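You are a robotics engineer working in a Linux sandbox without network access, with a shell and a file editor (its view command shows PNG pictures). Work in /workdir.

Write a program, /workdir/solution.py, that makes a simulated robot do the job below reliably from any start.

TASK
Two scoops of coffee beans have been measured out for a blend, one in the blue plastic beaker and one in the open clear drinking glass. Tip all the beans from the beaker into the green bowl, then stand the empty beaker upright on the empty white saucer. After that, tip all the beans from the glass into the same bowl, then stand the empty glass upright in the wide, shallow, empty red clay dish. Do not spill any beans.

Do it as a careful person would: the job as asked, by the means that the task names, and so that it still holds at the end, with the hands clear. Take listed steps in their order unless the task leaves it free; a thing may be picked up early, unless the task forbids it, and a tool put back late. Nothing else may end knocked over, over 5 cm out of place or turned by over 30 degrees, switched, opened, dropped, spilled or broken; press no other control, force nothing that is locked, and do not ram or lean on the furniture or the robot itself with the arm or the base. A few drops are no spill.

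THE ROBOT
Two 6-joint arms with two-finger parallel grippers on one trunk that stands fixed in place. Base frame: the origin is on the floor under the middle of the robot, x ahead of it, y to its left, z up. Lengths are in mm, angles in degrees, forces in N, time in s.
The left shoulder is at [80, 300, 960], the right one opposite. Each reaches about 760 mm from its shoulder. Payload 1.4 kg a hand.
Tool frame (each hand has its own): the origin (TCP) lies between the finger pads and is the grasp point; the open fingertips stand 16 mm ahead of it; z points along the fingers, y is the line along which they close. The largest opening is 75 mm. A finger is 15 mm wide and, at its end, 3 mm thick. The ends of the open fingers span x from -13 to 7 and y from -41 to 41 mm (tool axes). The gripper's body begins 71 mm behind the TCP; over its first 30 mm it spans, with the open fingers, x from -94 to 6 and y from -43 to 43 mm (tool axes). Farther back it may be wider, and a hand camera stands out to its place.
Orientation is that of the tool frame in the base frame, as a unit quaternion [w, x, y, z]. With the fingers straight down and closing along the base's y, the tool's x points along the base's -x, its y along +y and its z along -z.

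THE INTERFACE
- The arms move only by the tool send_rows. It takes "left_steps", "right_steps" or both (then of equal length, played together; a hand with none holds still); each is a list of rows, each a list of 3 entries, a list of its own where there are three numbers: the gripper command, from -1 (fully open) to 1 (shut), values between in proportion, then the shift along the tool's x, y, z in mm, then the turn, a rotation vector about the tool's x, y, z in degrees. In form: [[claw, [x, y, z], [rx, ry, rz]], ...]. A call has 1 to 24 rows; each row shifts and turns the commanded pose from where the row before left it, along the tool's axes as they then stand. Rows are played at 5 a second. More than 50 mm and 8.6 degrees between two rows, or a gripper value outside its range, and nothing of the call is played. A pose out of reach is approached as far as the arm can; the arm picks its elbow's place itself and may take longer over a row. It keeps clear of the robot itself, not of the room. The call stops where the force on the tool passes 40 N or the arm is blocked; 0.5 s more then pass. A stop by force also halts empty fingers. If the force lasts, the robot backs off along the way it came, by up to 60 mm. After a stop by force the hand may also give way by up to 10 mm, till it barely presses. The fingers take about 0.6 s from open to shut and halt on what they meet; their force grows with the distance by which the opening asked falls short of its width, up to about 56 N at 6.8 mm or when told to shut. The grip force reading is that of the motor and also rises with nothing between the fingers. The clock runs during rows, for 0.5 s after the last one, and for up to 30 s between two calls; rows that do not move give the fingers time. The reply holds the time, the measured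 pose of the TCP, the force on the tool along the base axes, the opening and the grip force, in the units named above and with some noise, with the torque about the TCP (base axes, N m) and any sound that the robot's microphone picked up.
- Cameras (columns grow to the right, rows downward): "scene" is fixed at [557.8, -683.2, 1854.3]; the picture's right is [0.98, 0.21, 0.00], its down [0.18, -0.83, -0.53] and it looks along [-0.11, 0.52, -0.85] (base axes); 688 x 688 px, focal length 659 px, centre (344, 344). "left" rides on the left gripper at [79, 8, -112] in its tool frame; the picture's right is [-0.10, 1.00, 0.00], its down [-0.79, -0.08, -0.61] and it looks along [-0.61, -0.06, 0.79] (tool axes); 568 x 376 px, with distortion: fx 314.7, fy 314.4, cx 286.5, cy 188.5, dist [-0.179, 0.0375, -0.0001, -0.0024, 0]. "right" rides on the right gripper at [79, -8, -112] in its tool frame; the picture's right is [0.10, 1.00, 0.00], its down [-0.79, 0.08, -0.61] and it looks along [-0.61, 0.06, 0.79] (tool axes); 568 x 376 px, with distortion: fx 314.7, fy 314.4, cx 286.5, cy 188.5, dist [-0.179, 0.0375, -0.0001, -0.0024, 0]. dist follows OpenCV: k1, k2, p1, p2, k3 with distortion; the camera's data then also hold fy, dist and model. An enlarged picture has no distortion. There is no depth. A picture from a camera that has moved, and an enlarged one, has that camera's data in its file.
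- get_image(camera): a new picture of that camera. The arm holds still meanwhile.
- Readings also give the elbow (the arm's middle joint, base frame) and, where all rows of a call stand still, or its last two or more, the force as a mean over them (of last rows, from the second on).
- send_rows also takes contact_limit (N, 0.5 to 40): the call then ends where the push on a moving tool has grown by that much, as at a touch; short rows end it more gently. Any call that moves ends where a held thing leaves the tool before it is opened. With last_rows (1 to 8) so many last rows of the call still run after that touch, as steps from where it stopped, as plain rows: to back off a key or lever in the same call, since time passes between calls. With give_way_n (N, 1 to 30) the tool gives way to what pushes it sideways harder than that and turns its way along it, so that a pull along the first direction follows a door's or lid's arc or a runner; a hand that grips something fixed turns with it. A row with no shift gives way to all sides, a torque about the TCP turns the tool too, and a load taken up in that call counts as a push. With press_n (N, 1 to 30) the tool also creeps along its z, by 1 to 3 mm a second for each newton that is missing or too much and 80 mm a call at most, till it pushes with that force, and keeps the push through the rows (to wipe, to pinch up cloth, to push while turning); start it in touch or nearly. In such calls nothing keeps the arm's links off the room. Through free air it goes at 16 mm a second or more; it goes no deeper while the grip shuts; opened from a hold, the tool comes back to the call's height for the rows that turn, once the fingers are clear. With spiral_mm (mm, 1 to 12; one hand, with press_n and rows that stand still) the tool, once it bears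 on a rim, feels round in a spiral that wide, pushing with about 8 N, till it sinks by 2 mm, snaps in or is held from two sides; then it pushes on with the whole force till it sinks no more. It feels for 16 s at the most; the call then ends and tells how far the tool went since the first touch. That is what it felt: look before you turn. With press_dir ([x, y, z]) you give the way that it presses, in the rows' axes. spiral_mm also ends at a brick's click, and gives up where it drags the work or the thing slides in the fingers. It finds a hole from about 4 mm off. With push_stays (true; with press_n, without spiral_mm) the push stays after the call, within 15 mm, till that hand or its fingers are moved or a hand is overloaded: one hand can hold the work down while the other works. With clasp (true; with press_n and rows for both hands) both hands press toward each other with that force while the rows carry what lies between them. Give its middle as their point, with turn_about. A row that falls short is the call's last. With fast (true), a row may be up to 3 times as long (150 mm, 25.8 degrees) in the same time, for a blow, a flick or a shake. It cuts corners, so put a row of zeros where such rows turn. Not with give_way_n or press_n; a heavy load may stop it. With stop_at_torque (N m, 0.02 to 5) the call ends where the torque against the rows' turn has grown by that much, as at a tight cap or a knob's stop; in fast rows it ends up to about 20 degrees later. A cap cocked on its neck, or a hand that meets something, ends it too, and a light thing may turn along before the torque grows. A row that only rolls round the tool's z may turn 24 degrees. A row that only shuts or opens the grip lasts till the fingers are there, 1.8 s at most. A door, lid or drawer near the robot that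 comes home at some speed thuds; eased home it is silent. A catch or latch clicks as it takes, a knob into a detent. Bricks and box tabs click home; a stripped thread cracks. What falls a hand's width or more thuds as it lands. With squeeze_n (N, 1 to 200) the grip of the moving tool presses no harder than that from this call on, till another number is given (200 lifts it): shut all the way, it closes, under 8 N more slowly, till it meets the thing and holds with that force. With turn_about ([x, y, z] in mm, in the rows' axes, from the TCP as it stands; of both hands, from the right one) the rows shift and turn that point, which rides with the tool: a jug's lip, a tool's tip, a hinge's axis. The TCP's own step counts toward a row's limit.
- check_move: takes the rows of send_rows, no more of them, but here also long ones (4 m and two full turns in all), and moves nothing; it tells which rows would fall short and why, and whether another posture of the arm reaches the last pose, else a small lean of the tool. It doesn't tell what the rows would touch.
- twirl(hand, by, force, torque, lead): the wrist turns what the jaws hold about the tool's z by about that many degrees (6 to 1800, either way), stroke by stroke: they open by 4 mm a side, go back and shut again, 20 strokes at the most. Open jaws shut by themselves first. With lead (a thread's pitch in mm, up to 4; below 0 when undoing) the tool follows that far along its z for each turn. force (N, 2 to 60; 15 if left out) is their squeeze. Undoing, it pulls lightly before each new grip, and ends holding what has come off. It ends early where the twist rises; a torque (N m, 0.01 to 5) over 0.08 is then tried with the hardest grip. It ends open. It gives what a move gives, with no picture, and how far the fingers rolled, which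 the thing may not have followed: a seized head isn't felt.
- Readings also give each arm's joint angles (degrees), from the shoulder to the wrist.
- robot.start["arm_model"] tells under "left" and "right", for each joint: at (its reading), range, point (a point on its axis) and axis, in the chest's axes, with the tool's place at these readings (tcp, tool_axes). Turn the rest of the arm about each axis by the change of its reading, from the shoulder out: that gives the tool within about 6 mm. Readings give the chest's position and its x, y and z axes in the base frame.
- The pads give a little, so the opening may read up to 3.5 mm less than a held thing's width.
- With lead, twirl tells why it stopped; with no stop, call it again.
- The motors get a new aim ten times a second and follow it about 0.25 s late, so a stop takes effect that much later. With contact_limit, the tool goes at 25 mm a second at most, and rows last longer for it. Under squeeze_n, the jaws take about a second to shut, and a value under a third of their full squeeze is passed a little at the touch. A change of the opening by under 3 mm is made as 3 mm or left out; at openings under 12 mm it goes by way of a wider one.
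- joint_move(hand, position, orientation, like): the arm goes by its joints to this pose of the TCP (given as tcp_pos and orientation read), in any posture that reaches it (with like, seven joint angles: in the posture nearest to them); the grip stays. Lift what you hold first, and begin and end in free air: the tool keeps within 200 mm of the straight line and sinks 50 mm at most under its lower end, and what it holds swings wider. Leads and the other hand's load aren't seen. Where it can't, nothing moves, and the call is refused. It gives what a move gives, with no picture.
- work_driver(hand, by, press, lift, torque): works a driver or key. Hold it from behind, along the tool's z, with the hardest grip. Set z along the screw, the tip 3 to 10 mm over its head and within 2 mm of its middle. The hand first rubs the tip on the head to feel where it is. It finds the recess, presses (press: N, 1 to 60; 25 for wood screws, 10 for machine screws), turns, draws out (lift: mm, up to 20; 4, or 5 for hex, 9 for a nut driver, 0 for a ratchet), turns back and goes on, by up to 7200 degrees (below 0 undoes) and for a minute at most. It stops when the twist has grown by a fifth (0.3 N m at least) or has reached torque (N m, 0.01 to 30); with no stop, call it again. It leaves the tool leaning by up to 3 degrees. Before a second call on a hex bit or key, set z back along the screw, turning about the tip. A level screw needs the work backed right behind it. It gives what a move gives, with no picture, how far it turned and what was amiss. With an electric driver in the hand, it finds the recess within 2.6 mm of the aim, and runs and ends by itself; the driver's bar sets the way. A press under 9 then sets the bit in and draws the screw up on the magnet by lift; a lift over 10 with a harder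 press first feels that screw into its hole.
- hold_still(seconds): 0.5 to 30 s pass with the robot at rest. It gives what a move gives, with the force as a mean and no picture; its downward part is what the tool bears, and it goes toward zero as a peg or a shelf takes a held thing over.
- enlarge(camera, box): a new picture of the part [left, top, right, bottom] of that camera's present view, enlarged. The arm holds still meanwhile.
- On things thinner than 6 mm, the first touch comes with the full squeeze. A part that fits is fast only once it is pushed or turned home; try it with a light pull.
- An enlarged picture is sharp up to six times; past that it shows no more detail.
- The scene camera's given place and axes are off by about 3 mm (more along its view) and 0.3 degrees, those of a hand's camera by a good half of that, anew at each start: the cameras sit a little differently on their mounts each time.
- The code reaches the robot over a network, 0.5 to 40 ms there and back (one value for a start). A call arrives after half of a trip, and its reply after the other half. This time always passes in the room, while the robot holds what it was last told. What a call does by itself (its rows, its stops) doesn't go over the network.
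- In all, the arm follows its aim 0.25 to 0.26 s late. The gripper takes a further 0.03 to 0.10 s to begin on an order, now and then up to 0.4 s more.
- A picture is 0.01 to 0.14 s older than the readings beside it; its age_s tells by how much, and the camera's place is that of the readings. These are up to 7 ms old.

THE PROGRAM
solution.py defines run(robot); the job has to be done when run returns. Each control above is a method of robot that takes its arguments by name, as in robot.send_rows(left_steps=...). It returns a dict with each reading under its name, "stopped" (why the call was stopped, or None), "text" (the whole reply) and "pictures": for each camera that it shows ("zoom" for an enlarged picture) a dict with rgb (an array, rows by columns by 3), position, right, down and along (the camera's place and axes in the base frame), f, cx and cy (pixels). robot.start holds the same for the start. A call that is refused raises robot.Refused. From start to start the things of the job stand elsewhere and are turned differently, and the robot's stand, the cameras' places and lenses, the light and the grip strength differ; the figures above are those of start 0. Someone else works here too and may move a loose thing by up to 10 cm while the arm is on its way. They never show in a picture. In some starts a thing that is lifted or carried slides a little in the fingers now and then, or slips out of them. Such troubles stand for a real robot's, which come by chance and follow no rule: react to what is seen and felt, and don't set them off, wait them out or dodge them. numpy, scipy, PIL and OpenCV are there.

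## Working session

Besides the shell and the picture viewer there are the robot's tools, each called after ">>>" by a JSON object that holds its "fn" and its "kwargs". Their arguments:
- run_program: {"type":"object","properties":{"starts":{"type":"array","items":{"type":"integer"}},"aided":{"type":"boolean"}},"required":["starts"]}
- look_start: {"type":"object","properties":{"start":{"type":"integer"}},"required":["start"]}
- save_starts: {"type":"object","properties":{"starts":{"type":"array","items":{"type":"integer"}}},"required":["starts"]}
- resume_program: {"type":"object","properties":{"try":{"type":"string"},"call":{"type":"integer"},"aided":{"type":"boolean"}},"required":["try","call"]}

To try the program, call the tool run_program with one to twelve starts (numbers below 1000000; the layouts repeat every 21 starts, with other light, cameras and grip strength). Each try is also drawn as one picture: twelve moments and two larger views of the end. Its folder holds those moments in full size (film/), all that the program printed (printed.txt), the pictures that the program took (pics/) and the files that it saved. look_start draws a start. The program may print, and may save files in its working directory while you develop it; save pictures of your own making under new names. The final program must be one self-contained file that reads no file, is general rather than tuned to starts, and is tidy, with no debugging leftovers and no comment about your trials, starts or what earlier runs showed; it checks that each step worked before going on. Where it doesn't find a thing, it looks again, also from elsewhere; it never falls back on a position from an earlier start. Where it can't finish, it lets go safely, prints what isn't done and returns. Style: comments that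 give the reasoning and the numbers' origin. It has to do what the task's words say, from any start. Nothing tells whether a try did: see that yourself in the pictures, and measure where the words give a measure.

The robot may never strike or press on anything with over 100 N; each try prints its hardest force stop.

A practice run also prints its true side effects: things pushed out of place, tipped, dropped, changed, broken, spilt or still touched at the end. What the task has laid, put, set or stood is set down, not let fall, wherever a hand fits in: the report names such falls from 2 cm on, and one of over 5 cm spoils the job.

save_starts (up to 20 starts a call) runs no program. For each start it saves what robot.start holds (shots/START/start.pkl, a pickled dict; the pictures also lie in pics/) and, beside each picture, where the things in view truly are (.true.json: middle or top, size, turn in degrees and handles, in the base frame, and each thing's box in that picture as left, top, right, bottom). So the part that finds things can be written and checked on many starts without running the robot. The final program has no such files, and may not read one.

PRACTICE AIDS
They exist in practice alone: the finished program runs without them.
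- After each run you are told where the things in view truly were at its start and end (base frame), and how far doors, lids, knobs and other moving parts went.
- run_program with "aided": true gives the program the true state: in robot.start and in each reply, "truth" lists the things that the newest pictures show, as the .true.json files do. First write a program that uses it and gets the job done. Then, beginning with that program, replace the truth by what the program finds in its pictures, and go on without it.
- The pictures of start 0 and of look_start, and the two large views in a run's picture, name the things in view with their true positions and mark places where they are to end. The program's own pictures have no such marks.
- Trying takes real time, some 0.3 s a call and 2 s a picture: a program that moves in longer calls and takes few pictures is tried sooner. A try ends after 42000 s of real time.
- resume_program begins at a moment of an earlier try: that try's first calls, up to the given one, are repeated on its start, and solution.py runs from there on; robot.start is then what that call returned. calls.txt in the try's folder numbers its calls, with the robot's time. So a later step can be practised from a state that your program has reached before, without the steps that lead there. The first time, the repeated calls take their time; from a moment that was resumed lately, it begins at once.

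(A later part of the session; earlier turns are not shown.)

```bash
cd /workdir && cat src/d_scene.py src/e_plan.py src/dbg.py; cat build.sh
```

```text
# ---------------------------------------------------------------- keeping track of the things

def convincing(borne, seen):
    """Chance edges bear out up to a third of a whole outline, and more of a short piece."""
    return borne > 0.33 * seen + 45


class Scene:
    """Where the things stand. An eye is a camera's name with its present view."""
    # The counter as far as the arms reach, and the middles of four pictures that cover it.
    AREA = grid(np.arange(390, 820, 3.0), np.arange(-570, 500, 3.0), [COUNTER])
    TILES = grid([600], [-440, -180, 80, 340], [COUNTER])

    def __init__(self, robot, arms):
        self.robot, self.arms = robot, arms
        self.overhead = 'scene', View(robot.get_image(camera='scene')['pictures']['scene'])
        tiles = [self.zoom(self.overhead, middle, 260) for middle in self.TILES]
        self.counter = CounterMap([self.overhead[1], *tiles])
        self.places = {}  # the foot of each thing that stands
        self.emptied = set()
        self.doubted = set()

    def zoom(self, eye, point, half):
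        """An enlarged picture that reaches half mm to each side of a point."""
        name, view = eye
        half = int(min(half * view.scale(point), view.size.min() / 2))
        u, v = np.clip(view.project(point), half, view.size - half).astype(int).tolist()
        zoom = View(self.robot.enlarge(camera=name, box=[u - half, v - half, u + half, v + half])['pictures']['zoom'])
        return zoom if eye is self.overhead else self.arms[name].place_view(zoom)

    def clues(self, view, thing, place):
        """A picture's clues to a thing, without what the arms and other things cover."""
        free = np.ones(view.rgb.shape[:2], np.float32)
        for arm in self.arms.values():
            for centre, radius in zip(*arm.shadow(thing)):
                if (centre - view.p) @ view.R[:, 2] > max(3 * radius, 60):  # not those around the lens
                    cv2.circle(free, view.project(centre).astype(int).tolist(),
                               int((radius + 3) * view.scale(centre)), 0, -1)
        for other, foot in self.places.items():
            nearer = np.linalg.norm(foot - view.p) < np.linalg.norm(place - view.p)
            stacked = np.linalg.norm(foot - place) < 40
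            if other is not thing and (other.height > thing.height if stacked else nearer):
                cv2.fillConvexPoly(free, cv2.convexHull(view.project(foot + rings(*other.profile)).astype(np.int32)), 0)
        return Clues(view, place, free)

    def _close_look(self, eye, thing, place):
        return self.clues(self.zoom(eye, place + thing.height / 2 * UP, 110), thing, place)

    def _placings(self, thing, near):
        """Where a thing may stand: within its arm's reach, and beside the other things or on a seat."""
        feet = self.AREA[np.linalg.norm(self.AREA - self.arms[thing.side].chain.points[1], axis=1) < 790]
        if near is not None:  # things are moved by up to 100 mm
            feet = feet[np.linalg.norm(feet - near, axis=1) < 130]
        for other, foot in self.places.items():
            apart = np.linalg.norm(feet - foot, axis=1)
            if thing in CUPS and other in SEATS:
                feet[apart < other.radius - 20, 2] += other.floor
            elif not (thing in SEATS and other in CUPS):
                feet = feet[apart > other.radius]
        return feet

    def search(self, eye, thing, near=None):
        """Look for a thing on the whole counter, or near a place. True if it was found."""
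        self.places.pop(thing, None)
        tints = () if thing is GLASS and thing in self.emptied else thing.tints
        area, hints = self._placings(thing, near), [np.zeros((1, 4))]
        for middle in self.TILES if near is None else [near]:
            if not eye[1].inside(eye[1].project(area[np.linalg.norm(area - middle, axis=1) < 130])).any():
                continue
            clues = self.clues(self.zoom(eye, middle, 240), thing, middle)
            feet = area[clues.view.inside(clues.view.project(area))]
            share = clues.colour_share(feet, tints[:1])
            feet, share = feet[share > 0.6], share[share > 0.6]
            borne, seen = clues.edge_support(thing, feet, UP, 1.3)
            hints.append(np.c_[feet, share * borne / np.maximum(seen, 300)])
        hints, best = np.vstack(hints), 0.52  # the right things rate 0.6 or more, look-alikes under 0.5
        for _ in range(5):
            *hint, strength = hints[hints[:, 3].argmax()]
            if strength < 0.25 or best > 0.8:
                break
            hints[np.linalg.norm(hints[:, :3] - hint, axis=1) < 40, 3] = 0
            clues = self._close_look(eye, thing, np.array(hint))
            foot, borne, seen = clues.fit(thing, np.array(hint), 8)
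            rating = borne / max(seen, 250) * np.sqrt(clues.colour_share(foot, tints))
            log('  search', eye[0], thing.name, foot, 'hint', strength, 'edge', borne / max(seen, 1), seen, 'rating', rating)  #DBG
            if rating > best:
                best, self.places[thing] = rating, foot
        return thing in self.places

    def pinpoint(self, thing):
        """Take a thing's exact place from the scene camera, if it can make out the outline there."""
        place = self.places[thing]
        foot, borne, seen = self._close_look(self.overhead, thing, place).fit(thing, place, 20)
        if convincing(borne, seen):
            self.places[thing] = foot

    def in_place(self, thing, hand_view=None):
        """Whether a thing still stands where it stood; None if no camera can tell."""
        place = self.places[thing]
        # The fingers pass a cup by 4 mm; for the wider things a ninth of their radius does as well.
        looks = [(self._close_look(self.overhead, thing, place), thing.radius / 9)]
        if hand_view:  # it judges distance less well
            looks.append((self.clues(hand_view, thing, place), thing.radius / 9 + 4))
        for clues, tolerance in looks:
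            foot, borne, seen = clues.fit(thing, place, 14)
            log('  check', thing.name, tolerance, foot - place, 'edge', borne / max(seen, 1), seen, 'old', clues.fit(thing, place, 0)[1] / max(borne, 1))  #DBG
            if convincing(borne, seen):
                # A short piece of outline can fit the rim's inner edge a little better than the outer one.
                return np.linalg.norm(foot - place) < tolerance or clues.fit(thing, place, 0)[1] > 0.85 * borne
            if seen > 200 and borne < 0.3 * seen:
                return False
        return None

    def verify(self, things, target=None, hand_view=None):
        """Make sure that nobody has moved things. A target that cannot be seen counts as moved, but
        only once: if it has stayed put, it will be just as hidden the next time."""
        for thing in things:
            stands = self.in_place(thing, hand_view if thing is target else None)
            if stands is None and thing is target and thing not in self.doubted:
                self.doubted.add(thing)
                raise Setback(f'the {thing.name} is out of sight')
            if stands is not None and not stands:
                raise Setback(f'the {thing.name} has been moved')

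    def hold_seen(self, arm, hand_view):
        """How the cup sits in the hand, by the hand's camera and the scene camera together. The
        flat fingers centre it, so it can only slide in their plane and swivel between them."""
        cup, foot, pitch = arm.held
        p, R, _ = arm.pose()
        cameras = (Clues(hand_view, p, np.ones(hand_view.rgb.shape[:2], np.float32)),
                   self.clues(self.zoom(self.overhead, p, 110), cup, p))
        keep(self, arm, 'holdh', cameras[0].view); keep(self, arm, 'holds', cameras[1].view)  #DBG
        coarse = grid(np.arange(-16, 51, 2.0), [0], np.arange(-10, 23, 2.0), np.arange(-24, 25, 4.0))
        fine = grid(*[np.arange(-1.5, 1.6, 0.75)] * 3, np.arange(-3, 3.1))
        # The scene camera's edges are taken softer, for the hand's own place is uncertain to it.
        for changes, softs in (coarse, (1.0, 1.5)), (fine, (0.6, 1.2)):
            feet = foot @ about(np.array([0.0, 1.0, 0.0]), changes[:, 3]) + changes[:, :3]
            axes = UP @ hand_axes(0, pitch + changes[:, 3])
            (borne, seen), (floor, _) = np.sum([[clues.edge_support(part, p + feet @ R.T, axes @ R.T, soft)
                                                 for part in (cup, cup.floor_alone())]
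                                                for clues, soft in zip(cameras, softs)], 0)
            if cup is GLASS:  # its floor shows through the wall and would else be taken for its foot
                borne += 0.4 * floor
            # It takes clearly better edges to believe in a change.
            rating = borne / (seen + 50) - 0.006 * np.minimum(np.linalg.norm(changes, axis=1), 15)
            best = rating.argmax()
            foot, pitch = feet[best], pitch + changes[best, 3]
        log('  hold', cup.name, foot, pitch, 'rating', rating[best], 'was', arm.held.foot, arm.held.pitch)  #DBG
        return Held(cup, foot * [1, 0, 1], pitch) if rating[best] > 0.3 else arm.held

    def heap_seen(self):
        """The area in square mm that beans cover within the bowl's rim, as the scene camera sees it."""
        place = self.places[BOWL]
        clues = self._close_look(self.overhead, BOWL, place)
        rim = clues.view.project(place + rings((BOWL.radius - 4, BOWL.height))).astype(np.int32)
        within = cv2.fillConvexPoly(np.zeros_like(clues.free), rim, 1) * clues.free
        return (within * clues.tinted('brown')).sum() / clues.px ** 2

    def darkest_on_floor(self, arm):
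        """How bright the darkest spot on the held cup's floor is against the floor around it, as the
        scene camera sees it."""
        cup, floor = arm.held.cup, arm.held.cup.floor_alone()
        p, R, _ = arm.pose()
        foot, axes = p + R @ arm.held.foot, arm.held.axes @ R.T
        clues = self.clues(self.zoom(self.overhead, foot, 70), cup, foot)
        keep(self, arm, 'show', clues.view)  #DBG
        feet = foot + grid(*[np.arange(-9, 9.1, 0.5)] * 2, [0]) @ axes
        seen_foot = feet[clues.edge_support(floor, feet, axes[2], 0.5)[0].argmax()]
        spots = grid(*[np.arange(-32, 32, 0.5)] * 2, [cup.floor]).reshape(128, 128, 3)
        rgb = sample(clues.view.rgb, clues.view.project(seen_foot + spots @ axes))
        # The gripper's upper edge, here with 4 mm to spare, hides the near side of the floor.
        edge = p + R @ [-96, 0, -56]
        shown = (foot + spots @ axes - edge) @ np.cross(R[:, 1], clues.view.p - edge) > 0
        shown &= np.linalg.norm(spots[..., :2], axis=-1) < floor.radius - 0.5
        # The strongest of the three colours keeps the bowl and the dish bright behind the glass, and
        # a chequer of black and white leaves the median to the spots that are shown.
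        value, chequer = rgb.max(-1), np.indices(shown.shape).sum(0) % 2 * 255
        around = cv2.medianBlur(np.where(shown, value, chequer).astype(np.uint8), 61)  # 30 mm: several beans
        shown &= blur(rgb @ [-1.0, 0, 1], 1.5) < 11  # the beaker's own shade is clearly blue, unlike a bean
        self.dbg = value * shown, np.where(shown, (value + 2.0) / (around + 2.0), 1)  #DBG
        return cv2.blur(np.where(shown, (value + 2.0) / (around + 2.0), 1), (5, 5)).min()


# ---------------------------------------------------------------- planning

STAND_OFF = 65.0  # this far back the fingertips pass the cup's rim by 20 mm
# Beans begin to fall at a tilt of 85 degrees and the last ones slide out by 127.
TILTS = np.r_[45:105:10, 105:136:5]
FLOW = np.interp(TILTS, [65, 95, 115, 135], [0, 1, 0.6, 0.1])


def rise_needed(arm, q, places, floor, margin):
    """How far the hand must rise from each posture to clear a level and the things by a margin."""
    centres, radii = arm.body(q)
    reach = radii + margin
    level = np.broadcast_to(floor + reach, centres.shape[:-1])
    for thing, foot in places.items():
        gap = np.linalg.norm(centres[..., :2] - foot[:2], axis=-1) - thing.radius
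        gap = abs(gap) if thing is DISH else np.maximum(gap, 0)  # the fingers may dip into the dish
        over = foot[2] + thing.height + np.sqrt(np.maximum(reach ** 2 - gap ** 2, 0))
        level = np.where(gap < reach, np.maximum(level, over), level)
    return (level - centres[..., 2]).max(-1)


def strain(slack):
    """A cost that keeps the joints off their limits, where they could not make up for the droop."""
    return np.where(slack > 1, np.maximum(7 - slack, 0) ** 2 / 3, np.inf)


def backed_off(p, R, distance):
    """The TCP drawn back from a cup, and a little up."""
    return p - distance * heading(azimuth_of(R[..., 2])) + distance / 6 * UP


def plan_reach(arm, foot, holds, places):
    """The hand's pose for taking or leaving a cup that stands at foot. holds lists ways of
    holding it, each with a cost. Straight out from the shoulder the arm is most exact."""
    probe = copy.copy(arm)
    probe.held = None
    turns = np.arange(-70, 71, 5)
    azimuths = azimuth_of(foot - arm.pose()[2][0]) + turns
    plans = []
    for cost, hold in holds:
        R = hand_axes(azimuths, hold.pitch)
        p = foot - R @ hold.foot
        q, slack = arm.posture(backed_off(p, R, np.linspace(0, STAND_OFF, 5)[:, None, None]), R)
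        cost = cost + abs(turns) / 10 + strain(slack.min(0))
        for margin, penalty in (4, np.inf), (8, 10), (12, 4), (16, 1.5):
            cost[rise_needed(probe, q, places, COUNTER, margin).max(0) > 0] += penalty
        plans += zip(cost, p, R)
    cost, p, R = min(plans, key=lambda plan: plan[0])
    log('  reach', foot, 'cost', cost, 'turn', azimuth_of(R[:, 2]) - azimuths[14], 'pitch', np.degrees(np.arcsin(-R[2, 2])), 'height', p[2] - foot[2])  #DBG
    if np.isinf(cost):
        raise Trouble(f'the hand has no room for the {holds[0][1].cup.name} at {foot[:2].round()}')
    return p, R


def plan_pour(arm, places, thorough):
    """A posture for each of the TILTS, with the cup's lip over the bowl.

    Free at each tilt are the hand's heading, the side of the cup that the beans leave by (spout;
    0 is the front), and a small pull toward the shoulder. The cheapest smooth sequence is taken."""
    cup, foot, pitch = arm.held
    outward = azimuth_of(places[BOWL] - arm.pose()[2][0])
    spouts = np.arange(25, 96, 5)
    turn, spout, pull = grid(np.arange(-100, 101, 5), np.r_[-spouts, spouts], [0, 10, 20]).T
    way, level = heading(outward + turn + spout), hand_axes(outward + turn, pitch)
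    to_lip = level @ foot + cup.height * UP + cup.radius * way
    totals, paths, plans = np.zeros(1), arm.goal[None, None], []
    info = np.zeros((1, 1, 5))  #DBG
    for tilt, flow in zip(TILTS, FLOW):
        tip = rot(tilt * np.cross(UP, way))
        # The beans fly up to 45 mm, so the lip stays half of that short of the bowl's middle.
        lip = places[BOWL] - 22 * way - np.outer(pull + max(0, 75 - tilt), heading(outward))
        p, R = lip + BOWL.height * UP - apply(tip, to_lip), tip @ level
        rise = np.full(len(p), 30.0)
        for _ in range(2):  # the wrist's posture changes as it rises
            q, slack = arm.posture(p + np.outer(rise, UP), R)
            # At 60 mm the hand also passes over the crockery that is no part of the job.
            rise[slack > -10] += rise_needed(arm, q[slack > -10], places, COUNTER + 60, 13)
        q, slack = arm.posture(p + np.outer(rise, UP), R)
        # Beyond a spout of 45 degrees the beans begin to run over the lower finger.
        cost = strain(slack) + flow * (rise / 10 + (np.maximum(abs(spout) - 45, 0) / 12) ** 3 + (pull / 12) ** 2)
        _i = np.c_[turn, spout, pull, rise, slack][np.isfinite(cost)]  #DBG
        q, cost = q[np.isfinite(cost)], cost[np.isfinite(cost)]
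        if not len(q):
            break
        steps = cdist(q, paths[:, -1]) / 8
        links = totals + (steps / 4 if tilt == TILTS[0] else steps ** 2)
        totals = cost + links.min(1)
        paths = np.concatenate([paths[links.argmin(1)], q[:, None]], 1)
        info = np.concatenate([info[links.argmin(1)], _i[:, None]], 1)  #DBG
        if tilt >= 110:  # over a far bowl it is better to stop short and leave more to shaking
            shortfall = np.interp(tilt, [110, 125, 130, 135], [110, 25, 8, 0]) * (5 if thorough else 1)
            plans.append((totals.min() + shortfall, paths[totals.argmin(), 1:]))
            plans[-1] += (info[totals.argmin(), 1:],)  #DBG
    if not plans:
        raise Trouble('the bowl is out of reach')
    _c, _q, _i = min(plans, key=lambda plan: plan[0]); log('  pour', _c, 'to', TILTS[len(_q) - 1], 'step', cdist(_q, _q).diagonal(1).max().round(), *[n + ' ' + ','.join('%d' % x for x in v) for n, v in zip(('turn', 'spout', 'pull', 'rise', 'slack'), _i[[0, 4, 6, min(8, len(_i) - 1), -1]].T)])  #DBG
    return min(plans, key=lambda plan: plan[0])[1]


def plan_showing(arm, eye):
    """A posture over the counter in which a camera at eye looks down the held cup's axis."""
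    _, foot, pitch = arm.held
    base = arm.pose()[2][0] * [1, 1, 0]
    turn, inward, reach, askew = grid(np.arange(-60, 61, 10), np.arange(0, 61, 15), np.arange(300, 581, 40),
                                      [0, 6, 12, 25]).T
    azimuth = -np.sign(base[1]) * inward
    where = base + reach[:, None] * heading(azimuth) + (CRUISE + 30) * UP
    sight = unit(eye - where)
    R = rot(unit(np.cross(UP, sight)) * (angle_between(UP, sight) - askew)[:, None]) @ hand_axes(azimuth + turn, pitch)
    q, slack = arm.posture(where - R @ foot, R)
    # The elbow and the wrist must stay out of the line of sight, and granite is the best backdrop.
    clear = np.linalg.norm(np.cross(arm.pose(q)[2][:, 2:4] - where[:, None], sight[:, None]), axis=-1).min(1)
    backdrop = where - sight * (CRUISE + 30 - COUNTER) / sight[:, 2:]
    cost = (strain(slack - 1) + np.maximum(100 - clear, 0) / 2 + np.maximum(abs(backdrop[:, 0] - 560) - 120, 0) / 10
            + 3 * askew + np.linalg.norm(q - arm.goal, axis=1) / 30)
    log('  show', cost.min(), turn[cost.argmin()], inward[cost.argmin()], reach[cost.argmin()], clear[cost.argmin()], backdrop[cost.argmin()], askew[cost.argmin()])  #DBG
    if np.isinf(cost.min()):
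        raise Trouble(f'the {arm.held.cup.name} cannot be shown to the scene camera')
    return q[cost.argmin()]

import time, pickle  #DBG
np.set_printoptions(precision=1, suppress=True, linewidth=250)  #DBG
def log(*a):  #DBG
    with open('log.txt', 'a') as f: print(*[round(float(x), 2) if isinstance(x, (float, np.floating)) else x for x in a], file=f)  #DBG
REC = []  #DBG
def keep(scene, arm, tag, view):  #DBG
    d = dict(view.__dict__); d['rgb'] = cv2.imencode('.jpg', d['rgb'][..., ::-1], [cv2.IMWRITE_JPEG_QUALITY, 97])[1]  #DBG
    with open('rec.pkl', 'ab') as f: pickle.dump(dict(tag=tag, side=arm.side, view=d, pose=arm.pose(), opening=arm.opening, held=arm.held and (arm.held.cup.name, arm.held.foot, arm.held.pitch), shadow=arm.shadow(arm.held and arm.held.cup), places={t.name: p for t, p in scene.places.items()}), f)  #DBG
def state(job, arm, cup, tag):  #DBG
    p, R, _ = arm.pose(); sc = job.scene.overhead[1]; P = job.scene.places[BOWL] + 70 * UP if tag in ('tilt', 'shaken') else p - 30 * UP  #DBG
    if 'truth' not in job.robot.start and tag != 'shaken': return  #DBG
    half = int(170 * sc.scale(P)); u, v = np.clip(sc.project(P), half, 688 - half).astype(int).tolist()  #DBG
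    r = job.robot.enlarge(camera='scene', box=[u - half, v - half, u + half, v + half]); keep(job.scene, arm, tag, View(r['pictures']['zoom']))  #DBG
    T = {t['name']: t for t in r.get('truth', [])}; t = T.get({'beaker': 'tooth mug', 'glass': 'juice glass'}[cup.name])  #DBG
    if t and tag == 'in': state.off = job.scene.places[cup] + 45 * UP - t['centre']  #DBG
    ax = UP @ hand_axes(0, arm.held.pitch) if arm.held else UP @ R  #DBG
    log('STATE', tag, t and ((t['centre'] + getattr(state, 'off', 0) - p) @ R, t['tilt'], t['centre'], t['foot_top_z']), 'believed', arm.held and arm.held.foot + 45 * ax, angle_between(R @ ax, UP), 'bowl', [T['green bowl'][k] for k in ('centre', 'yaw')] if 'green bowl' in T else '')  #DBG
def finish(job):  #DBG
    if not job.scene: return  #DBG
    a = job.arms['left']; S = job.scene  #DBG
    for t in (BEAKER, GLASS, BOWL):  #DBG
        if t in S.places: keep(job.scene, a, 'end ' + t.name, S.zoom(S.overhead, S.places[t] + 30 * UP, 110))  #DBG
    for tile in S.TILES: keep(job.scene, a, 'end tile', S.zoom(S.overhead, tile, 260))  #DBG
    for a in job.arms.values(): log('errors', a.errors)  #DBG
#!/bin/bash
# build.sh        -> development build (with logging); build.sh final -> tidy build
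cd /workdir
if [ "$1" = final ]; then cat src/[a-f]_*.py | grep -v '#DBG' > solution.py
else cat src/a_base.py src/dbg.py src/[b-f]_*.py > solution.py; fi
python3 -c "import ast;ast.parse(open('solution.py').read())" && wc -l solution.py
python3 dev/lint.py
```

>>> {"fn": "run_program", "kwargs": {"starts": [124,125,126,127,128,129,130,131,132,133,134,135]}}

```text
start 124: the program ran to its end; ended at 311 s after 318 calls; force stops 0; side effects: none; picture: runs/023_start124/film.png
truly, at the start (base frame, mm): tooth mug middle [520.0, 75.0, 945.0], turned -12.0 degrees; green bowl middle [647.0, -65.0, 938.0], turned 83.0 degrees; saucer middle [596.0, 334.0, 908.0], turned -37.0 degrees; juice glass middle [511.0, -174.0, 945.0], turned -77.0 degrees; clay dish middle [639.0, -341.0, 918.0], turned -76.0 degrees; cutlery top drawer middle [602.0, 350.0, 760.0], slid to 0.0 (shut 0.0, open 270.0); linen top drawer middle [601.0, -260.0, 738.0], slid to 0.0 (shut 0.0, open 270.0); cutlery second drawer middle [602.0, 350.0, 597.0], slid to 0.0 (shut 0.0, open 270.0); sauce bowl middle [770.0, 310.0, 930.0], turned 90.0 degrees; small clay dish middle [760.0, 470.0, 920.0], turned 90.0 degrees; orange half middle [790.0, -440.0, 930.0], turned 90.0 degrees; tomato middle [800.0, 180.0, 928.0], turned 88.0 degrees; linen middle drawer middle [597.0, -260.0, 512.0], slid to -0.0 (shut 0.0, open 270.0); tomato middle [802.0, 121.0, 926.0], turned 93.0 degrees
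truly, at the end (base frame, mm): tooth mug middle [590.0, 332.0, 950.0], turned 28.0 degrees; green bowl middle [647.0, -65.0, 938.0], turned 83.0 degrees; saucer middle [596.0, 334.0, 908.0], turned -37.0 degrees; juice glass middle [635.0, -336.0, 949.0], turned -105.0 degrees; clay dish middle [639.0, -341.0, 918.0], turned -76.0 degrees
truly, parts that move: cutlery top drawer slides from 0 (shut) to 270 (open) mm: 0 at the start, 0 to 0 on the way, 0 at the end; linen top drawer slides from 0 (shut) to 270 (open) mm: 0 at the start, 0 to 0 on the way, 0 at the end; cutlery second drawer slides from 0 (shut) to 270 (open) mm: 0 at the start, 0 to 0 on the way, 0 at the end; linen middle drawer slides from 0 (shut) to 270 (open) mm: -0 at the start, -0 to -0 on the way, -0 at the end; oven temperature dial turns from 0 (shut) to 260 (open) degrees: 0 at the start, 0 to 0 on the way, 0 at the end
Looking again: the glass has slid too far and needs a new grip.
Done: the beans are in the bowl, and both cups stand in their places.

start 125: the program ran to its end; ended at 285 s after 278 calls; force stops 0; side effects: none; picture: runs/023_start125/film.png
truly, at the start (base frame, mm): tooth mug middle [440.0, 145.0, 945.0], turned -129.0 degrees; green bowl middle [544.0, -9.0, 938.0], turned -18.0 degrees; saucer middle [563.0, 225.0, 908.0], turned -176.0 degrees; juice glass middle [498.0, -201.0, 945.0], turned 92.0 degrees; clay dish middle [594.0, -364.0, 918.0], turned -44.0 degrees; cutlery top drawer middle [552.0, 250.0, 760.0], slid to 0.0 (shut 0.0, open 270.0); linen top drawer middle [551.0, -360.0, 738.0], slid to 0.0 (shut 0.0, open 270.0); oven temperature dial middle [153.0, 607.0, 795.0], turned to 0.0 degrees (shut 0.0, open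 260.0); cutlery second drawer middle [552.0, 250.0, 597.0], slid to 0.0 (shut 0.0, open 270.0); spray bottle middle [250.0, 670.0, 1035.0], turned 90.0 degrees; small clay dish middle [710.0, 370.0, 920.0], turned 90.0 degrees; spray bottle trigger middle [250.0, 633.0, 1125.0], turned to -0.0 degrees (shut 0.0, open 20.0); sauce bowl middle [720.0, 210.0, 930.0], turned 90.0 degrees; linen middle drawer middle [547.0, -360.0, 512.0], slid to -0.0 (shut 0.0, open 270.0)
truly, at the end (base frame, mm): tooth mug middle [564.0, 219.0, 950.0], turned -114.0 degrees; green bowl middle [544.0, -9.0, 938.0], turned -18.0 degrees; saucer middle [563.0, 225.0, 908.0], turned -176.0 degrees; juice glass middle [595.0, -362.0, 949.0], turned 70.0 degrees; clay dish middle [594.0, -364.0, 918.0], turned -44.0 degrees; spray bottle trigger middle [250.0, 633.0, 1125.0], turned to -0.0 degrees (shut 0.0, open 20.0); spray bottle middle [250.0, 670.0, 1035.0], turned 90.0 degrees; oven temperature dial middle [153.0, 607.0, 795.0], turned to 0.0 degrees (shut 0.0, open 260.0); croquette middle [13.0, 690.0, 915.0], turned 91.0 degrees; croquette middle [-22.0, 688.0, 916.0], turned 91.0 degrees; plate of croquettes middle [-20.0, 690.0, 908.0], turned 90.0 degrees; croquette middle [-57.0, 690.0, 914.0], turned 94.0 degrees
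truly, parts that move: cutlery top drawer slides from 0 (shut) to 270 (open) mm: 0 at the start, 0 to 0 on the way, 0 at the end; linen top drawer slides from 0 (shut) to 270 (open) mm: 0 at the start, 0 to 0 on the way, 0 at the end; oven temperature dial turns from 0 (shut) to 260 (open) degrees: 0 at the start, 0 to 0 on the way, 0 at the end; cutlery second drawer slides from 0 (shut) to 270 (open) mm: 0 at the start, 0 to 0 on the way, 0 at the end; spray bottle trigger turns from 0 (shut) to 20 (open) degrees: -0 at the start, -0 to -0 on the way, -0 at the end; linen middle drawer slides from 0 (shut) to 270 (open) mm: -0 at the start, -0 to -0 on the way, -0 at the end
Done: the beans are in the bowl, and both cups stand in their places.

start 126: the program ran to its end; ended at 273 s after 257 calls; force stops 0; side effects: none; picture: runs/023_start126/film.png
truly, at the start (base frame, mm): tooth mug middle [527.0, 89.0, 945.0], turned -78.0 degrees; green bowl middle [509.0, -60.0, 938.0], turned -175.0 degrees; saucer middle [641.0, 102.0, 908.0], turned -88.0 degrees; juice glass middle [491.0, -270.0, 945.0], turned 63.0 degrees; clay dish middle [577.0, -435.0, 918.0], turned -98.0 degrees; cutlery top drawer middle [602.0, 250.0, 760.0], slid to 0.0 (shut 0.0, open 270.0); linen top drawer middle [601.0, -360.0, 738.0], slid to 0.0 (shut 0.0, open 270.0); cutlery second drawer middle [602.0, 250.0, 597.0], slid to 0.0 (shut 0.0, open 270.0); sauce bowl middle [770.0, 210.0, 930.0], turned 90.0 degrees
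truly, at the end (base frame, mm): tooth mug middle [639.0, 101.0, 950.0], turned -71.0 degrees; green bowl middle [509.0, -60.0, 938.0], turned -175.0 degrees; saucer middle [641.0, 102.0, 908.0], turned -89.0 degrees; juice glass middle [575.0, -435.0, 949.0], turned 38.0 degrees; clay dish middle [577.0, -435.0, 918.0], turned -98.0 degrees
truly, parts that move: cutlery top drawer slides from 0 (shut) to 270 (open) mm: 0 at the start, 0 to 0 on the way, 0 at the end; linen top drawer slides from 0 (shut) to 270 (open) mm: 0 at the start, 0 to 0 on the way, 0 at the end; cutlery second drawer slides from 0 (shut) to 270 (open) mm: 0 at the start, 0 to 0 on the way, 0 at the end
Done: the beans are in the bowl, and both cups stand in their places.

start 127: the program ran to its end; ended at 285 s after 269 calls; force stops 0; side effects: none; picture: runs/023_start127/film.png
truly, at the start (base frame, mm): tooth mug middle [517.0, 65.0, 945.0], turned 94.0 degrees; green bowl middle [555.0, -59.0, 938.0], turned 180.0 degrees; saucer middle [621.0, 259.0, 908.0], turned -144.0 degrees; juice glass middle [605.0, -191.0, 945.0], turned -162.0 degrees; clay dish middle [524.0, -355.0, 918.0], turned 101.0 degrees; cutlery top drawer middle [602.0, 250.0, 760.0], slid to 0.0 (shut 0.0, open 270.0); linen top drawer middle [601.0, -360.0, 738.0], slid to 0.0 (shut 0.0, open 270.0); cutlery second drawer middle [602.0, 250.0, 597.0], slid to 0.0 (shut 0.0, open 270.0); small clay dish middle [760.0, 370.0, 920.0], turned 90.0 degrees; oven temperature dial middle [203.0, 607.0, 795.0], turned to 0.0 degrees (shut 0.0, open 260.0); sauce bowl middle [770.0, 210.0, 930.0], turned 90.0 degrees; spray bottle middle [300.0, 670.0, 1035.0], turned 90.0 degrees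; piece of cured cheese middle [836.0, 346.0, 919.0], turned -150.0 degrees
truly, at the end (base frame, mm): tooth mug middle [621.0, 258.0, 950.0], turned 117.0 degrees; green bowl middle [555.0, -59.0, 938.0], turned 180.0 degrees; saucer middle [621.0, 259.0, 908.0], turned -144.0 degrees; juice glass middle [529.0, -356.0, 949.0], turned 167.0 degrees; clay dish middle [524.0, -355.0, 918.0], turned 101.0 degrees; spray bottle middle [300.0, 670.0, 1035.0], turned 90.0 degrees; oven temperature dial middle [203.0, 607.0, 795.0], turned to 0.0 degrees (shut 0.0, open 260.0); plate of croquettes middle [30.0, 690.0, 908.0], turned 90.0 degrees; croquette middle [-7.0, 690.0, 914.0], turned 94.0 degrees; oven mode dial middle [-137.0, 607.0, 795.0], turned to 0.0 degrees (shut 0.0, open 270.0); measuring jug middle [-149.0, 750.0, 965.0], turned 0.0 degrees
truly, parts that move: cutlery top drawer slides from 0 (shut) to 270 (open) mm: 0 at the start, 0 to 0 on the way, 0 at the end; linen top drawer slides from 0 (shut) to 270 (open) mm: 0 at the start, 0 to 0 on the way, 0 at the end; cutlery second drawer slides from 0 (shut) to 270 (open) mm: 0 at the start, 0 to 0 on the way, 0 at the end; oven temperature dial turns from 0 (shut) to 260 (open) degrees: 0 at the start, 0 to 0 on the way, 0 at the end; oven mode dial turns from 0 (shut) to 270 (open) degrees: 0 at the start, 0 to 0 on the way, 0 at the end
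Done: the beans are in the bowl, and both cups stand in their places.

start 128: the program ran to its end; ended at 272 s after 255 calls; force stops 0; side effects: none; picture: runs/023_start128/film.png
truly, at the start (base frame, mm): tooth mug middle [623.0, 114.0, 945.0], turned -89.0 degrees; green bowl middle [560.0, -12.0, 938.0], turned -176.0 degrees; saucer middle [566.0, 339.0, 908.0], turned -173.0 degrees; juice glass middle [493.0, -197.0, 945.0], turned -66.0 degrees; clay dish middle [581.0, -356.0, 918.0], turned -129.0 degrees; cutlery top drawer middle [602.0, 350.0, 760.0], slid to 0.0 (shut 0.0, open 270.0); linen top drawer middle [601.0, -260.0, 738.0], slid to 0.0 (shut 0.0, open 270.0); cutlery second drawer middle [602.0, 350.0, 597.0], slid to 0.0 (shut 0.0, open 270.0); sauce bowl middle [770.0, 310.0, 930.0], turned 90.0 degrees; small clay dish middle [760.0, 470.0, 920.0], turned 90.0 degrees; orange half middle [790.0, -440.0, 930.0], turned 90.0 degrees; tomato middle [800.0, 180.0, 928.0], turned 88.0 degrees; linen middle drawer middle [597.0, -260.0, 512.0], slid to -0.0 (shut 0.0, open 270.0); tomato middle [802.0, 121.0, 926.0], turned 93.0 degrees
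truly, at the end (base frame, mm): tooth mug middle [564.0, 339.0, 950.0], turned -56.0 degrees; green bowl middle [560.0, -12.0, 938.0], turned -176.0 degrees; saucer middle [566.0, 339.0, 908.0], turned -173.0 degrees; juice glass middle [581.0, -357.0, 949.0], turned -86.0 degrees; clay dish middle [581.0, -356.0, 918.0], turned -129.0 degrees
truly, parts that move: cutlery top drawer slides from 0 (shut) to 270 (open) mm: 0 at the start, 0 to 0 on the way, 0 at the end; linen top drawer slides from 0 (shut) to 270 (open) mm: 0 at the start, 0 to 0 on the way, 0 at the end; cutlery second drawer slides from 0 (shut) to 270 (open) mm: 0 at the start, 0 to 0 on the way, 0 at the end; linen middle drawer slides from 0 (shut) to 270 (open) mm: -0 at the start, -0 to -0 on the way, -0 at the end; spray bottle trigger turns from 0 (shut) to 20 (open) degrees: -0 at the start, -0 to -0 on the way, -0 at the end
Done: the beans are in the bowl, and both cups stand in their places.

start 129: the program ran to its end; ended at 265 s after 252 calls; force stops 0; side effects: none; picture: runs/023_start129/film.png
truly, at the start (base frame, mm): tooth mug middle [519.0, 137.0, 945.0], turned -107.0 degrees; green bowl middle [596.0, -81.0, 938.0], turned 172.0 degrees; saucer middle [640.0, 150.0, 908.0], turned 90.0 degrees; juice glass middle [512.0, -249.0, 945.0], turned -176.0 degrees; clay dish middle [554.0, -447.0, 918.0], turned 154.0 degrees; cutlery top drawer middle [602.0, 250.0, 760.0], slid to 0.0 (shut 0.0, open 270.0); linen top drawer middle [601.0, -360.0, 738.0], slid to 0.0 (shut 0.0, open 270.0); cutlery second drawer middle [602.0, 250.0, 597.0], slid to 0.0 (shut 0.0, open 270.0); small clay dish middle [760.0, 370.0, 920.0], turned 90.0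 degrees; oven temperature dial middle [203.0, 607.0, 795.0], turned to 0.0 degrees (shut 0.0, open 260.0); sauce bowl middle [770.0, 210.0, 930.0], turned 90.0 degrees; spray bottle middle [300.0, 670.0, 1035.0], turned 90.0 degrees; spray bottle trigger middle [300.0, 633.0, 1125.0], turned to -0.0 degrees (shut 0.0, open 20.0); piece of cured cheese middle [836.0, 346.0, 919.0], turned -150.0 degrees
truly, at the end (base frame, mm): tooth mug middle [641.0, 146.0, 950.0], turned -102.0 degrees; green bowl middle [596.0, -81.0, 938.0], turned 172.0 degrees; saucer middle [640.0, 150.0, 908.0], turned 90.0 degrees; juice glass middle [556.0, -444.0, 949.0], turned 164.0 degrees; clay dish middle [554.0, -447.0, 918.0], turned 154.0 degrees; spray bottle trigger middle [300.0, 633.0, 1125.0], turned to -0.0 degrees (shut 0.0, open 20.0); spray bottle middle [300.0, 670.0, 1035.0], turned 90.0 degrees; croquette middle [63.0, 690.0, 915.0], turned 91.0 degrees; oven temperature dial middle [203.0, 607.0, 795.0], turned to 0.0 degrees (shut 0.0, open 260.0); croquette middle [28.0, 688.0, 916.0], turned 91.0 degrees; plate of croquettes middle [30.0, 690.0, 908.0], turned 90.0 degrees; croquette middle [-7.0, 690.0, 914.0], turned 94.0 degrees; deep fryer heat dial middle [185.0, 833.0, 990.0], turned to 270.0 degrees (shut 270.0, open 0.0); oven mode dial middle [-137.0, 607.0, 795.0], turned to 0.0 degrees (shut 0.0, open 270.0); measuring jug middle [-149.0, 750.0, 965.0], turned 0.0 degrees
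truly, parts that move: cutlery top drawer slides from 0 (shut) to 270 (open) mm: 0 at the start, 0 to 0 on the way, 0 at the end; linen top drawer slides from 0 (shut) to 270 (open) mm: 0 at the start, 0 to 0 on the way, 0 at the end; cutlery second drawer slides from 0 (shut) to 270 (open) mm: 0 at the start, 0 to 0 on the way, 0 at the end; oven temperature dial turns from 0 (shut) to 260 (open) degrees: 0 at the start, 0 to 0 on the way, 0 at the end; spray bottle trigger turns from 0 (shut) to 20 (open) degrees: -0 at the start, -0 to -0 on the way, -0 at the end; oven mode dial turns from 0 (shut) to 270 (open) degrees: 0 at the start, 0 to 0 on the way, 0 at the end; deep fryer heat dial turns from 270 (shut) to 0 (open) degrees: 270 at the start, 270 to 270 on the way, 270 at the end
Done: the beans are in the bowl, and both cups stand in their places.

start 130: the program ran to its end; ended at 273 s after 253 calls; force stops 0; side effects: none; picture: runs/023_start130/film.png
truly, at the start (base frame, mm): tooth mug middle [502.0, 78.0, 945.0], turned -12.0 degrees; green bowl middle [634.0, 25.0, 938.0], turned 94.0 degrees; saucer middle [591.0, 349.0, 908.0], turned -144.0 degrees; juice glass middle [545.0, -120.0, 945.0], turned -20.0 degrees; clay dish middle [622.0, -271.0, 918.0], turned -30.0 degrees; cutlery top drawer middle [602.0, 350.0, 760.0], slid to 0.0 (shut 0.0, open 270.0); linen top drawer middle [601.0, -260.0, 738.0], slid to 0.0 (shut 0.0, open 270.0); cutlery second drawer middle [602.0, 350.0, 597.0], slid to 0.0 (shut 0.0, open 270.0); sauce bowl middle [770.0, 310.0, 930.0], turned 90.0 degrees; small clay dish middle [760.0, 470.0, 920.0], turned 90.0 degrees; orange half middle [790.0, -440.0, 930.0], turned 90.0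 degrees; linen middle drawer middle [597.0, -260.0, 512.0], slid to -0.0 (shut 0.0, open 270.0); tomato middle [800.0, 180.0, 928.0], turned 88.0 degrees; tomato middle [802.0, 121.0, 926.0], turned 93.0 degrees
truly, at the end (base frame, mm): tooth mug middle [595.0, 347.0, 950.0], turned 30.0 degrees; green bowl middle [634.0, 25.0, 938.0], turned 95.0 degrees; saucer middle [591.0, 349.0, 908.0], turned -143.0 degrees; juice glass middle [617.0, -268.0, 949.0], turned -48.0 degrees; clay dish middle [622.0, -271.0, 918.0], turned -30.0 degrees
truly, parts that move: cutlery top drawer slides from 0 (shut) to 270 (open) mm: 0 at the start, 0 to 0 on the way, 0 at the end; linen top drawer slides from 0 (shut) to 270 (open) mm: 0 at the start, 0 to 0 on the way, 0 at the end; cutlery second drawer slides from 0 (shut) to 270 (open) mm: 0 at the start, 0 to 0 on the way, 0 at the end; linen middle drawer slides from 0 (shut) to 270 (open) mm: -0 at the start, -0 to -0 on the way, -0 at the end; spray bottle trigger turns from 0 (shut) to 20 (open) degrees: -0 at the start, -0 to -0 on the way, -0 at the end
Done: the beans are in the bowl, and both cups stand in their places.

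start 131: the program ran to its end; ended at 261 s after 255 calls; force stops 0; side effects: none; picture: runs/023_start131/film.png
truly, at the start (base frame, mm): tooth mug middle [671.0, 74.0, 945.0], turned 157.0 degrees; green bowl middle [604.0, -85.0, 938.0], turned -53.0 degrees; saucer middle [550.0, 226.0, 908.0], turned -30.0 degrees; juice glass middle [514.0, -252.0, 945.0], turned 117.0 degrees; clay dish middle [659.0, -369.0, 918.0], turned 102.0 degrees; cutlery top drawer middle [602.0, 250.0, 760.0], slid to 0.0 (shut 0.0, open 270.0); linen top drawer middle [601.0, -360.0, 738.0], slid to 0.0 (shut 0.0, open 270.0); cutlery second drawer middle [602.0, 250.0, 597.0], slid to 0.0 (shut 0.0, open 270.0); small clay dish middle [760.0, 370.0, 920.0], turned 90.0 degrees; oven temperature dial middle [203.0, 607.0, 795.0], turned to 0.0 degrees (shut 0.0, open 260.0); sauce bowl middle [770.0, 210.0, 930.0], turned 90.0 degrees; spray bottle middle [300.0, 670.0, 1035.0], turned 90.0 degrees; spray bottle trigger middle [300.0, 633.0, 1125.0], turned to -0.0 degrees (shut 0.0, open 20.0); piece of cured cheese middle [836.0, 346.0, 919.0], turned -150.0 degrees
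truly, at the end (base frame, mm): tooth mug middle [554.0, 222.0, 950.0], turned 170.0 degrees; green bowl middle [604.0, -85.0, 938.0], turned -53.0 degrees; saucer middle [550.0, 226.0, 908.0], turned -30.0 degrees; juice glass middle [654.0, -366.0, 949.0], turned 98.0 degrees; clay dish middle [659.0, -369.0, 918.0], turned 102.0 degrees; spray bottle trigger middle [300.0, 633.0, 1125.0], turned to -0.0 degrees (shut 0.0, open 20.0); spray bottle middle [300.0, 670.0, 1035.0], turned 90.0 degrees; croquette middle [63.0, 690.0, 915.0], turned 91.0 degrees; oven temperature dial middle [203.0, 607.0, 795.0], turned to 0.0 degrees (shut 0.0, open 260.0); croquette middle [28.0, 688.0, 916.0], turned 91.0 degrees; plate of croquettes middle [30.0, 690.0, 908.0], turned 90.0 degrees; croquette middle [-7.0, 690.0, 914.0], turned 94.0 degrees; deep fryer heat dial middle [185.0, 833.0, 990.0], turned to 270.0 degrees (shut 270.0, open 0.0); oven mode dial middle [-137.0, 607.0, 795.0], turned to 0.0 degrees (shut 0.0, open 270.0); measuring jug middle [-149.0, 750.0, 965.0], turned 0.0 degrees
truly, parts that move: cutlery top drawer slides from 0 (shut) to 270 (open) mm: 0 at the start, 0 to 0 on the way, 0 at the end; linen top drawer slides from 0 (shut) to 270 (open) mm: 0 at the start, 0 to 0 on the way, 0 at the end; cutlery second drawer slides from 0 (shut) to 270 (open) mm: 0 at the start, 0 to 0 on the way, 0 at the end; oven temperature dial turns from 0 (shut) to 260 (open) degrees: 0 at the start, 0 to 0 on the way, 0 at the end; spray bottle trigger turns from 0 (shut) to 20 (open) degrees: -0 at the start, -0 to -0 on the way, -0 at the end; deep fryer heat dial turns from 270 (shut) to 0 (open) degrees: 270 at the start, 270 to 270 on the way, 270 at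 the end; oven mode dial turns from 0 (shut) to 270 (open) degrees: 0 at the start, 0 to 0 on the way, 0 at the end
Done: the beans are in the bowl, and both cups stand in their places.

start 132: the program ran to its end; ended at 275 s after 263 calls; force stops 0; side effects: none; picture: runs/023_start132/film.png
truly, at the start (base frame, mm): tooth mug middle [522.0, 165.0, 945.0], turned -62.0 degrees; green bowl middle [582.0, 12.0, 938.0], turned -74.0 degrees; saucer middle [571.0, 298.0, 908.0], turned -68.0 degrees; juice glass middle [500.0, -153.0, 945.0], turned 5.0 degrees; clay dish middle [582.0, -337.0, 918.0], turned -171.0 degrees; cutlery top drawer middle [602.0, 350.0, 760.0], slid to 0.0 (shut 0.0, open 270.0); linen top drawer middle [601.0, -260.0, 738.0], slid to 0.0 (shut 0.0, open 270.0); cutlery second drawer middle [602.0, 350.0, 597.0], slid to 0.0 (shut 0.0, open 270.0); sauce bowl middle [770.0, 310.0, 930.0], turned 90.0 degrees; orange half middle [790.0, -440.0, 930.0], turned 90.0 degrees; tomato middle [800.0, 180.0, 928.0], turned 88.0 degrees; linen middle drawer middle [597.0, -260.0, 512.0], slid to -0.0 (shut 0.0, open 270.0); tomato middle [802.0, 121.0, 926.0], turned 93.0 degrees
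truly, at the end (base frame, mm): tooth mug middle [572.0, 295.0, 950.0], turned -46.0 degrees; green bowl middle [582.0, 12.0, 938.0], turned -74.0 degrees; saucer middle [571.0, 298.0, 908.0], turned -68.0 degrees; juice glass middle [586.0, -336.0, 949.0], turned -19.0 degrees; clay dish middle [582.0, -337.0, 918.0], turned -171.0 degrees
truly, parts that move: cutlery top drawer slides from 0 (shut) to 270 (open) mm: 0 at the start, 0 to 0 on the way, 0 at the end; linen top drawer slides from 0 (shut) to 270 (open) mm: 0 at the start, 0 to 0 on the way, 0 at the end; cutlery second drawer slides from 0 (shut) to 270 (open) mm: 0 at the start, 0 to 0 on the way, 0 at the end; linen middle drawer slides from 0 (shut) to 270 (open) mm: -0 at the start, -0 to -0 on the way, -0 at the end
Done: the beans are in the bowl, and both cups stand in their places.

start 133: the program ran to its end; ended at 263 s after 249 calls; force stops 0; side effects: none; picture: runs/023_start133/film.png
truly, at the start (base frame, mm): tooth mug middle [507.0, 241.0, 945.0], turned -71.0 degrees; green bowl middle [613.0, 14.0, 938.0], turned -160.0 degrees; saucer middle [640.0, 230.0, 908.0], turned 1.0 degrees; juice glass middle [564.0, -142.0, 945.0], turned 103.0 degrees; clay dish middle [567.0, -288.0, 918.0], turned -7.0 degrees; linen top drawer middle [601.0, -310.0, 738.0], slid to 0.0 (shut 0.0, open 270.0); cutlery top drawer middle [602.0, 300.0, 760.0], slid to 0.0 (shut 0.0, open 270.0); cutlery second drawer middle [602.0, 300.0, 597.0], slid to 0.0 (shut 0.0, open 270.0); linen middle drawer middle [597.0, -310.0, 512.0], slid to -0.0 (shut 0.0, open 270.0); jar of coffee beans middle [800.0, -150.0, 954.0], turned -90.0 degrees; lid of the coffee beans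 jar middle [800.0, -150.0, 1004.0], turned -90.0 degrees
truly, at the end (base frame, mm): tooth mug middle [640.0, 233.0, 950.0], turned -70.0 degrees; green bowl middle [613.0, 14.0, 938.0], turned -161.0 degrees; saucer middle [640.0, 230.0, 908.0], turned 1.0 degrees; juice glass middle [569.0, -289.0, 949.0], turned 87.0 degrees; clay dish middle [567.0, -288.0, 918.0], turned -7.0 degrees
truly, parts that move: linen top drawer slides from 0 (shut) to 270 (open) mm: 0 at the start, 0 to 0 on the way, 0 at the end; cutlery top drawer slides from 0 (shut) to 270 (open) mm: 0 at the start, 0 to 0 on the way, 0 at the end; cutlery second drawer slides from 0 (shut) to 270 (open) mm: 0 at the start, 0 to 0 on the way, 0 at the end; linen middle drawer slides from 0 (shut) to 270 (open) mm: -0 at the start, -0 to -0 on the way, -0 at the end
Done: the beans are in the bowl, and both cups stand in their places.

start 134: the program ran to its end; ended at 277 s after 263 calls; force stops 0; side effects: none; picture: runs/023_start134/film.png
truly, at the start (base frame, mm): tooth mug middle [580.0, 214.0, 945.0], turned -168.0 degrees; green bowl middle [605.0, -22.0, 938.0], turned -172.0 degrees; saucer middle [695.0, 134.0, 908.0], turned 1.0 degrees; juice glass middle [565.0, -166.0, 945.0], turned 9.0 degrees; clay dish middle [707.0, -213.0, 918.0], turned 15.0 degrees; cutlery top drawer middle [652.0, 300.0, 760.0], slid to 0.0 (shut 0.0, open 270.0); linen top drawer middle [651.0, -310.0, 738.0], slid to 0.0 (shut 0.0, open 270.0); cutlery second drawer middle [652.0, 300.0, 597.0], slid to 0.0 (shut 0.0, open 270.0); oven temperature dial middle [253.0, 657.0, 795.0], turned to 0.0 degrees (shut 0.0, open 260.0); sauce bowl middle [820.0, 260.0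, 930.0], turned 90.0 degrees; small clay dish middle [810.0, 420.0, 920.0], turned 90.0 degrees; spray bottle middle [350.0, 720.0, 1035.0], turned 90.0 degrees; linen middle drawer middle [647.0, -310.0, 512.0], slid to -0.0 (shut 0.0, open 270.0)
truly, at the end (base frame, mm): tooth mug middle [694.0, 133.0, 950.0], turned -173.0 degrees; green bowl middle [605.0, -22.0, 938.0], turned -171.0 degrees; saucer middle [695.0, 134.0, 908.0], turned 1.0 degrees; juice glass middle [699.0, -210.0, 949.0], turned 2.0 degrees; clay dish middle [707.0, -213.0, 918.0], turned 15.0 degrees; spray bottle trigger middle [350.0, 683.0, 1125.0], turned to -0.0 degrees (shut 0.0, open 20.0); spray bottle middle [350.0, 720.0, 1035.0], turned 90.0 degrees; croquette middle [113.0, 740.0, 915.0], turned 91.0 degrees; plate of croquettes middle [80.0, 740.0, 908.0], turned 90.0 degrees; oven temperature dial middle [253.0, 657.0, 795.0], turned to 0.0 degrees (shut 0.0, open 260.0); deep fryer heat dial middle [235.0, 883.0, 990.0], turned to 270.0 degrees (shut 270.0, open 0.0); oven mode dial middle [-87.0, 657.0, 795.0], turned to 0.0 degrees (shut 0.0, open 270.0); measuring jug middle [-99.0, 800.0, 965.0], turned 0.0 degrees
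truly, parts that move: cutlery top drawer slides from 0 (shut) to 270 (open) mm: 0 at the start, 0 to 0 on the way, 0 at the end; linen top drawer slides from 0 (shut) to 270 (open) mm: 0 at the start, 0 to 0 on the way, 0 at the end; cutlery second drawer slides from 0 (shut) to 270 (open) mm: 0 at the start, 0 to 0 on the way, 0 at the end; oven temperature dial turns from 0 (shut) to 260 (open) degrees: 0 at the start, 0 to 0 on the way, 0 at the end; linen middle drawer slides from 0 (shut) to 270 (open) mm: -0 at the start, -0 to -0 on the way, -0 at the end; spray bottle trigger turns from 0 (shut) to 20 (open) degrees: -0 at the start, -0 to -0 on the way, -0 at the end; deep fryer heat dial turns from 270 (shut) to 0 (open) degrees: 270 at the start, 270 to 270 on the way, 270 at the end; oven mode dial turns from 0 (shut) to 270 (open) degrees: 0 at the start, 0 to 0 on the way, 0 at the end
Done: the beans are in the bowl, and both cups stand in their places.

start 135: the program ran to its end; ended at 283 s after 261 calls; force stops 0; side effects: none; picture: runs/023_start135/film.png
truly, at the start (base frame, mm): tooth mug middle [605.0, 112.0, 945.0], turned -2.0 degrees; green bowl middle [600.0, -20.0, 938.0], turned 90.0 degrees; saucer middle [532.0, 257.0, 908.0], turned 123.0 degrees; juice glass middle [505.0, -165.0, 945.0], turned -36.0 degrees; clay dish middle [595.0, -338.0, 918.0], turned -44.0 degrees; cutlery top drawer middle [602.0, 300.0, 760.0], slid to 0.0 (shut 0.0, open 270.0); linen top drawer middle [601.0, -310.0, 738.0], slid to 0.0 (shut 0.0, open 270.0); cutlery second drawer middle [602.0, 300.0, 597.0], slid to 0.0 (shut 0.0, open 270.0); sauce bowl middle [770.0, 260.0, 930.0], turned 90.0 degrees; oven temperature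 dial middle [203.0, 657.0, 795.0], turned to 0.0 degrees (shut 0.0, open 260.0); linen middle drawer middle [597.0, -310.0, 512.0], slid to -0.0 (shut 0.0, open 270.0); jar of coffee beans middle [800.0, -150.0, 954.0], turned -90.0 degrees; orange half middle [790.0, -490.0, 930.0], turned 90.0 degrees; tomato middle [800.0, 130.0, 928.0], turned 88.0 degrees; lid of the coffee beans jar middle [800.0, -150.0, 1004.0], turned -90.0 degrees
truly, at the end (base frame, mm): tooth mug middle [540.0, 257.0, 950.0], turned 19.0 degrees; green bowl middle [600.0, -20.0, 938.0], turned 90.0 degrees; saucer middle [532.0, 257.0, 908.0], turned 123.0 degrees; juice glass middle [594.0, -335.0, 949.0], turned -56.0 degrees; clay dish middle [595.0, -338.0, 918.0], turned -44.0 degrees; oven temperature dial middle [203.0, 657.0, 795.0], turned to 0.0 degrees (shut 0.0, open 260.0); plate of croquettes middle [30.0, 740.0, 908.0], turned 90.0 degrees; croquette middle [-7.0, 740.0, 914.0], turned 94.0 degrees; oven mode dial middle [-137.0, 657.0, 795.0], turned to 0.0 degrees (shut 0.0, open 270.0)
truly, parts that move: cutlery top drawer slides from 0 (shut) to 270 (open) mm: 0 at the start, 0 to 0 on the way, 0 at the end; linen top drawer slides from 0 (shut) to 270 (open) mm: 0 at the start, 0 to 0 on the way, 0 at the end; cutlery second drawer slides from 0 (shut) to 270 (open) mm: 0 at the start, 0 to 0 on the way, 0 at the end; oven temperature dial turns from 0 (shut) to 260 (open) degrees: 0 at the start, 0 to 0 on the way, 0 at the end; linen middle drawer slides from 0 (shut) to 270 (open) mm: -0 at the start, -0 to -0 on the way, -0 at the end; oven mode dial turns from 0 (shut) to 270 (open) degrees: 0 at the start, 0 to 0 on the way, 0 at the end; spray bottle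 trigger turns from 0 (shut) to 20 (open) degrees: -0 at the start, -0 to -0 on the way, -0 at the end; deep fryer heat dial turns from 270 (shut) to 0 (open) degrees: 270 at the start, 270 to 270 on the way, 270 at the end
Done: the beans are in the bowl, and both cups stand in their places.
```

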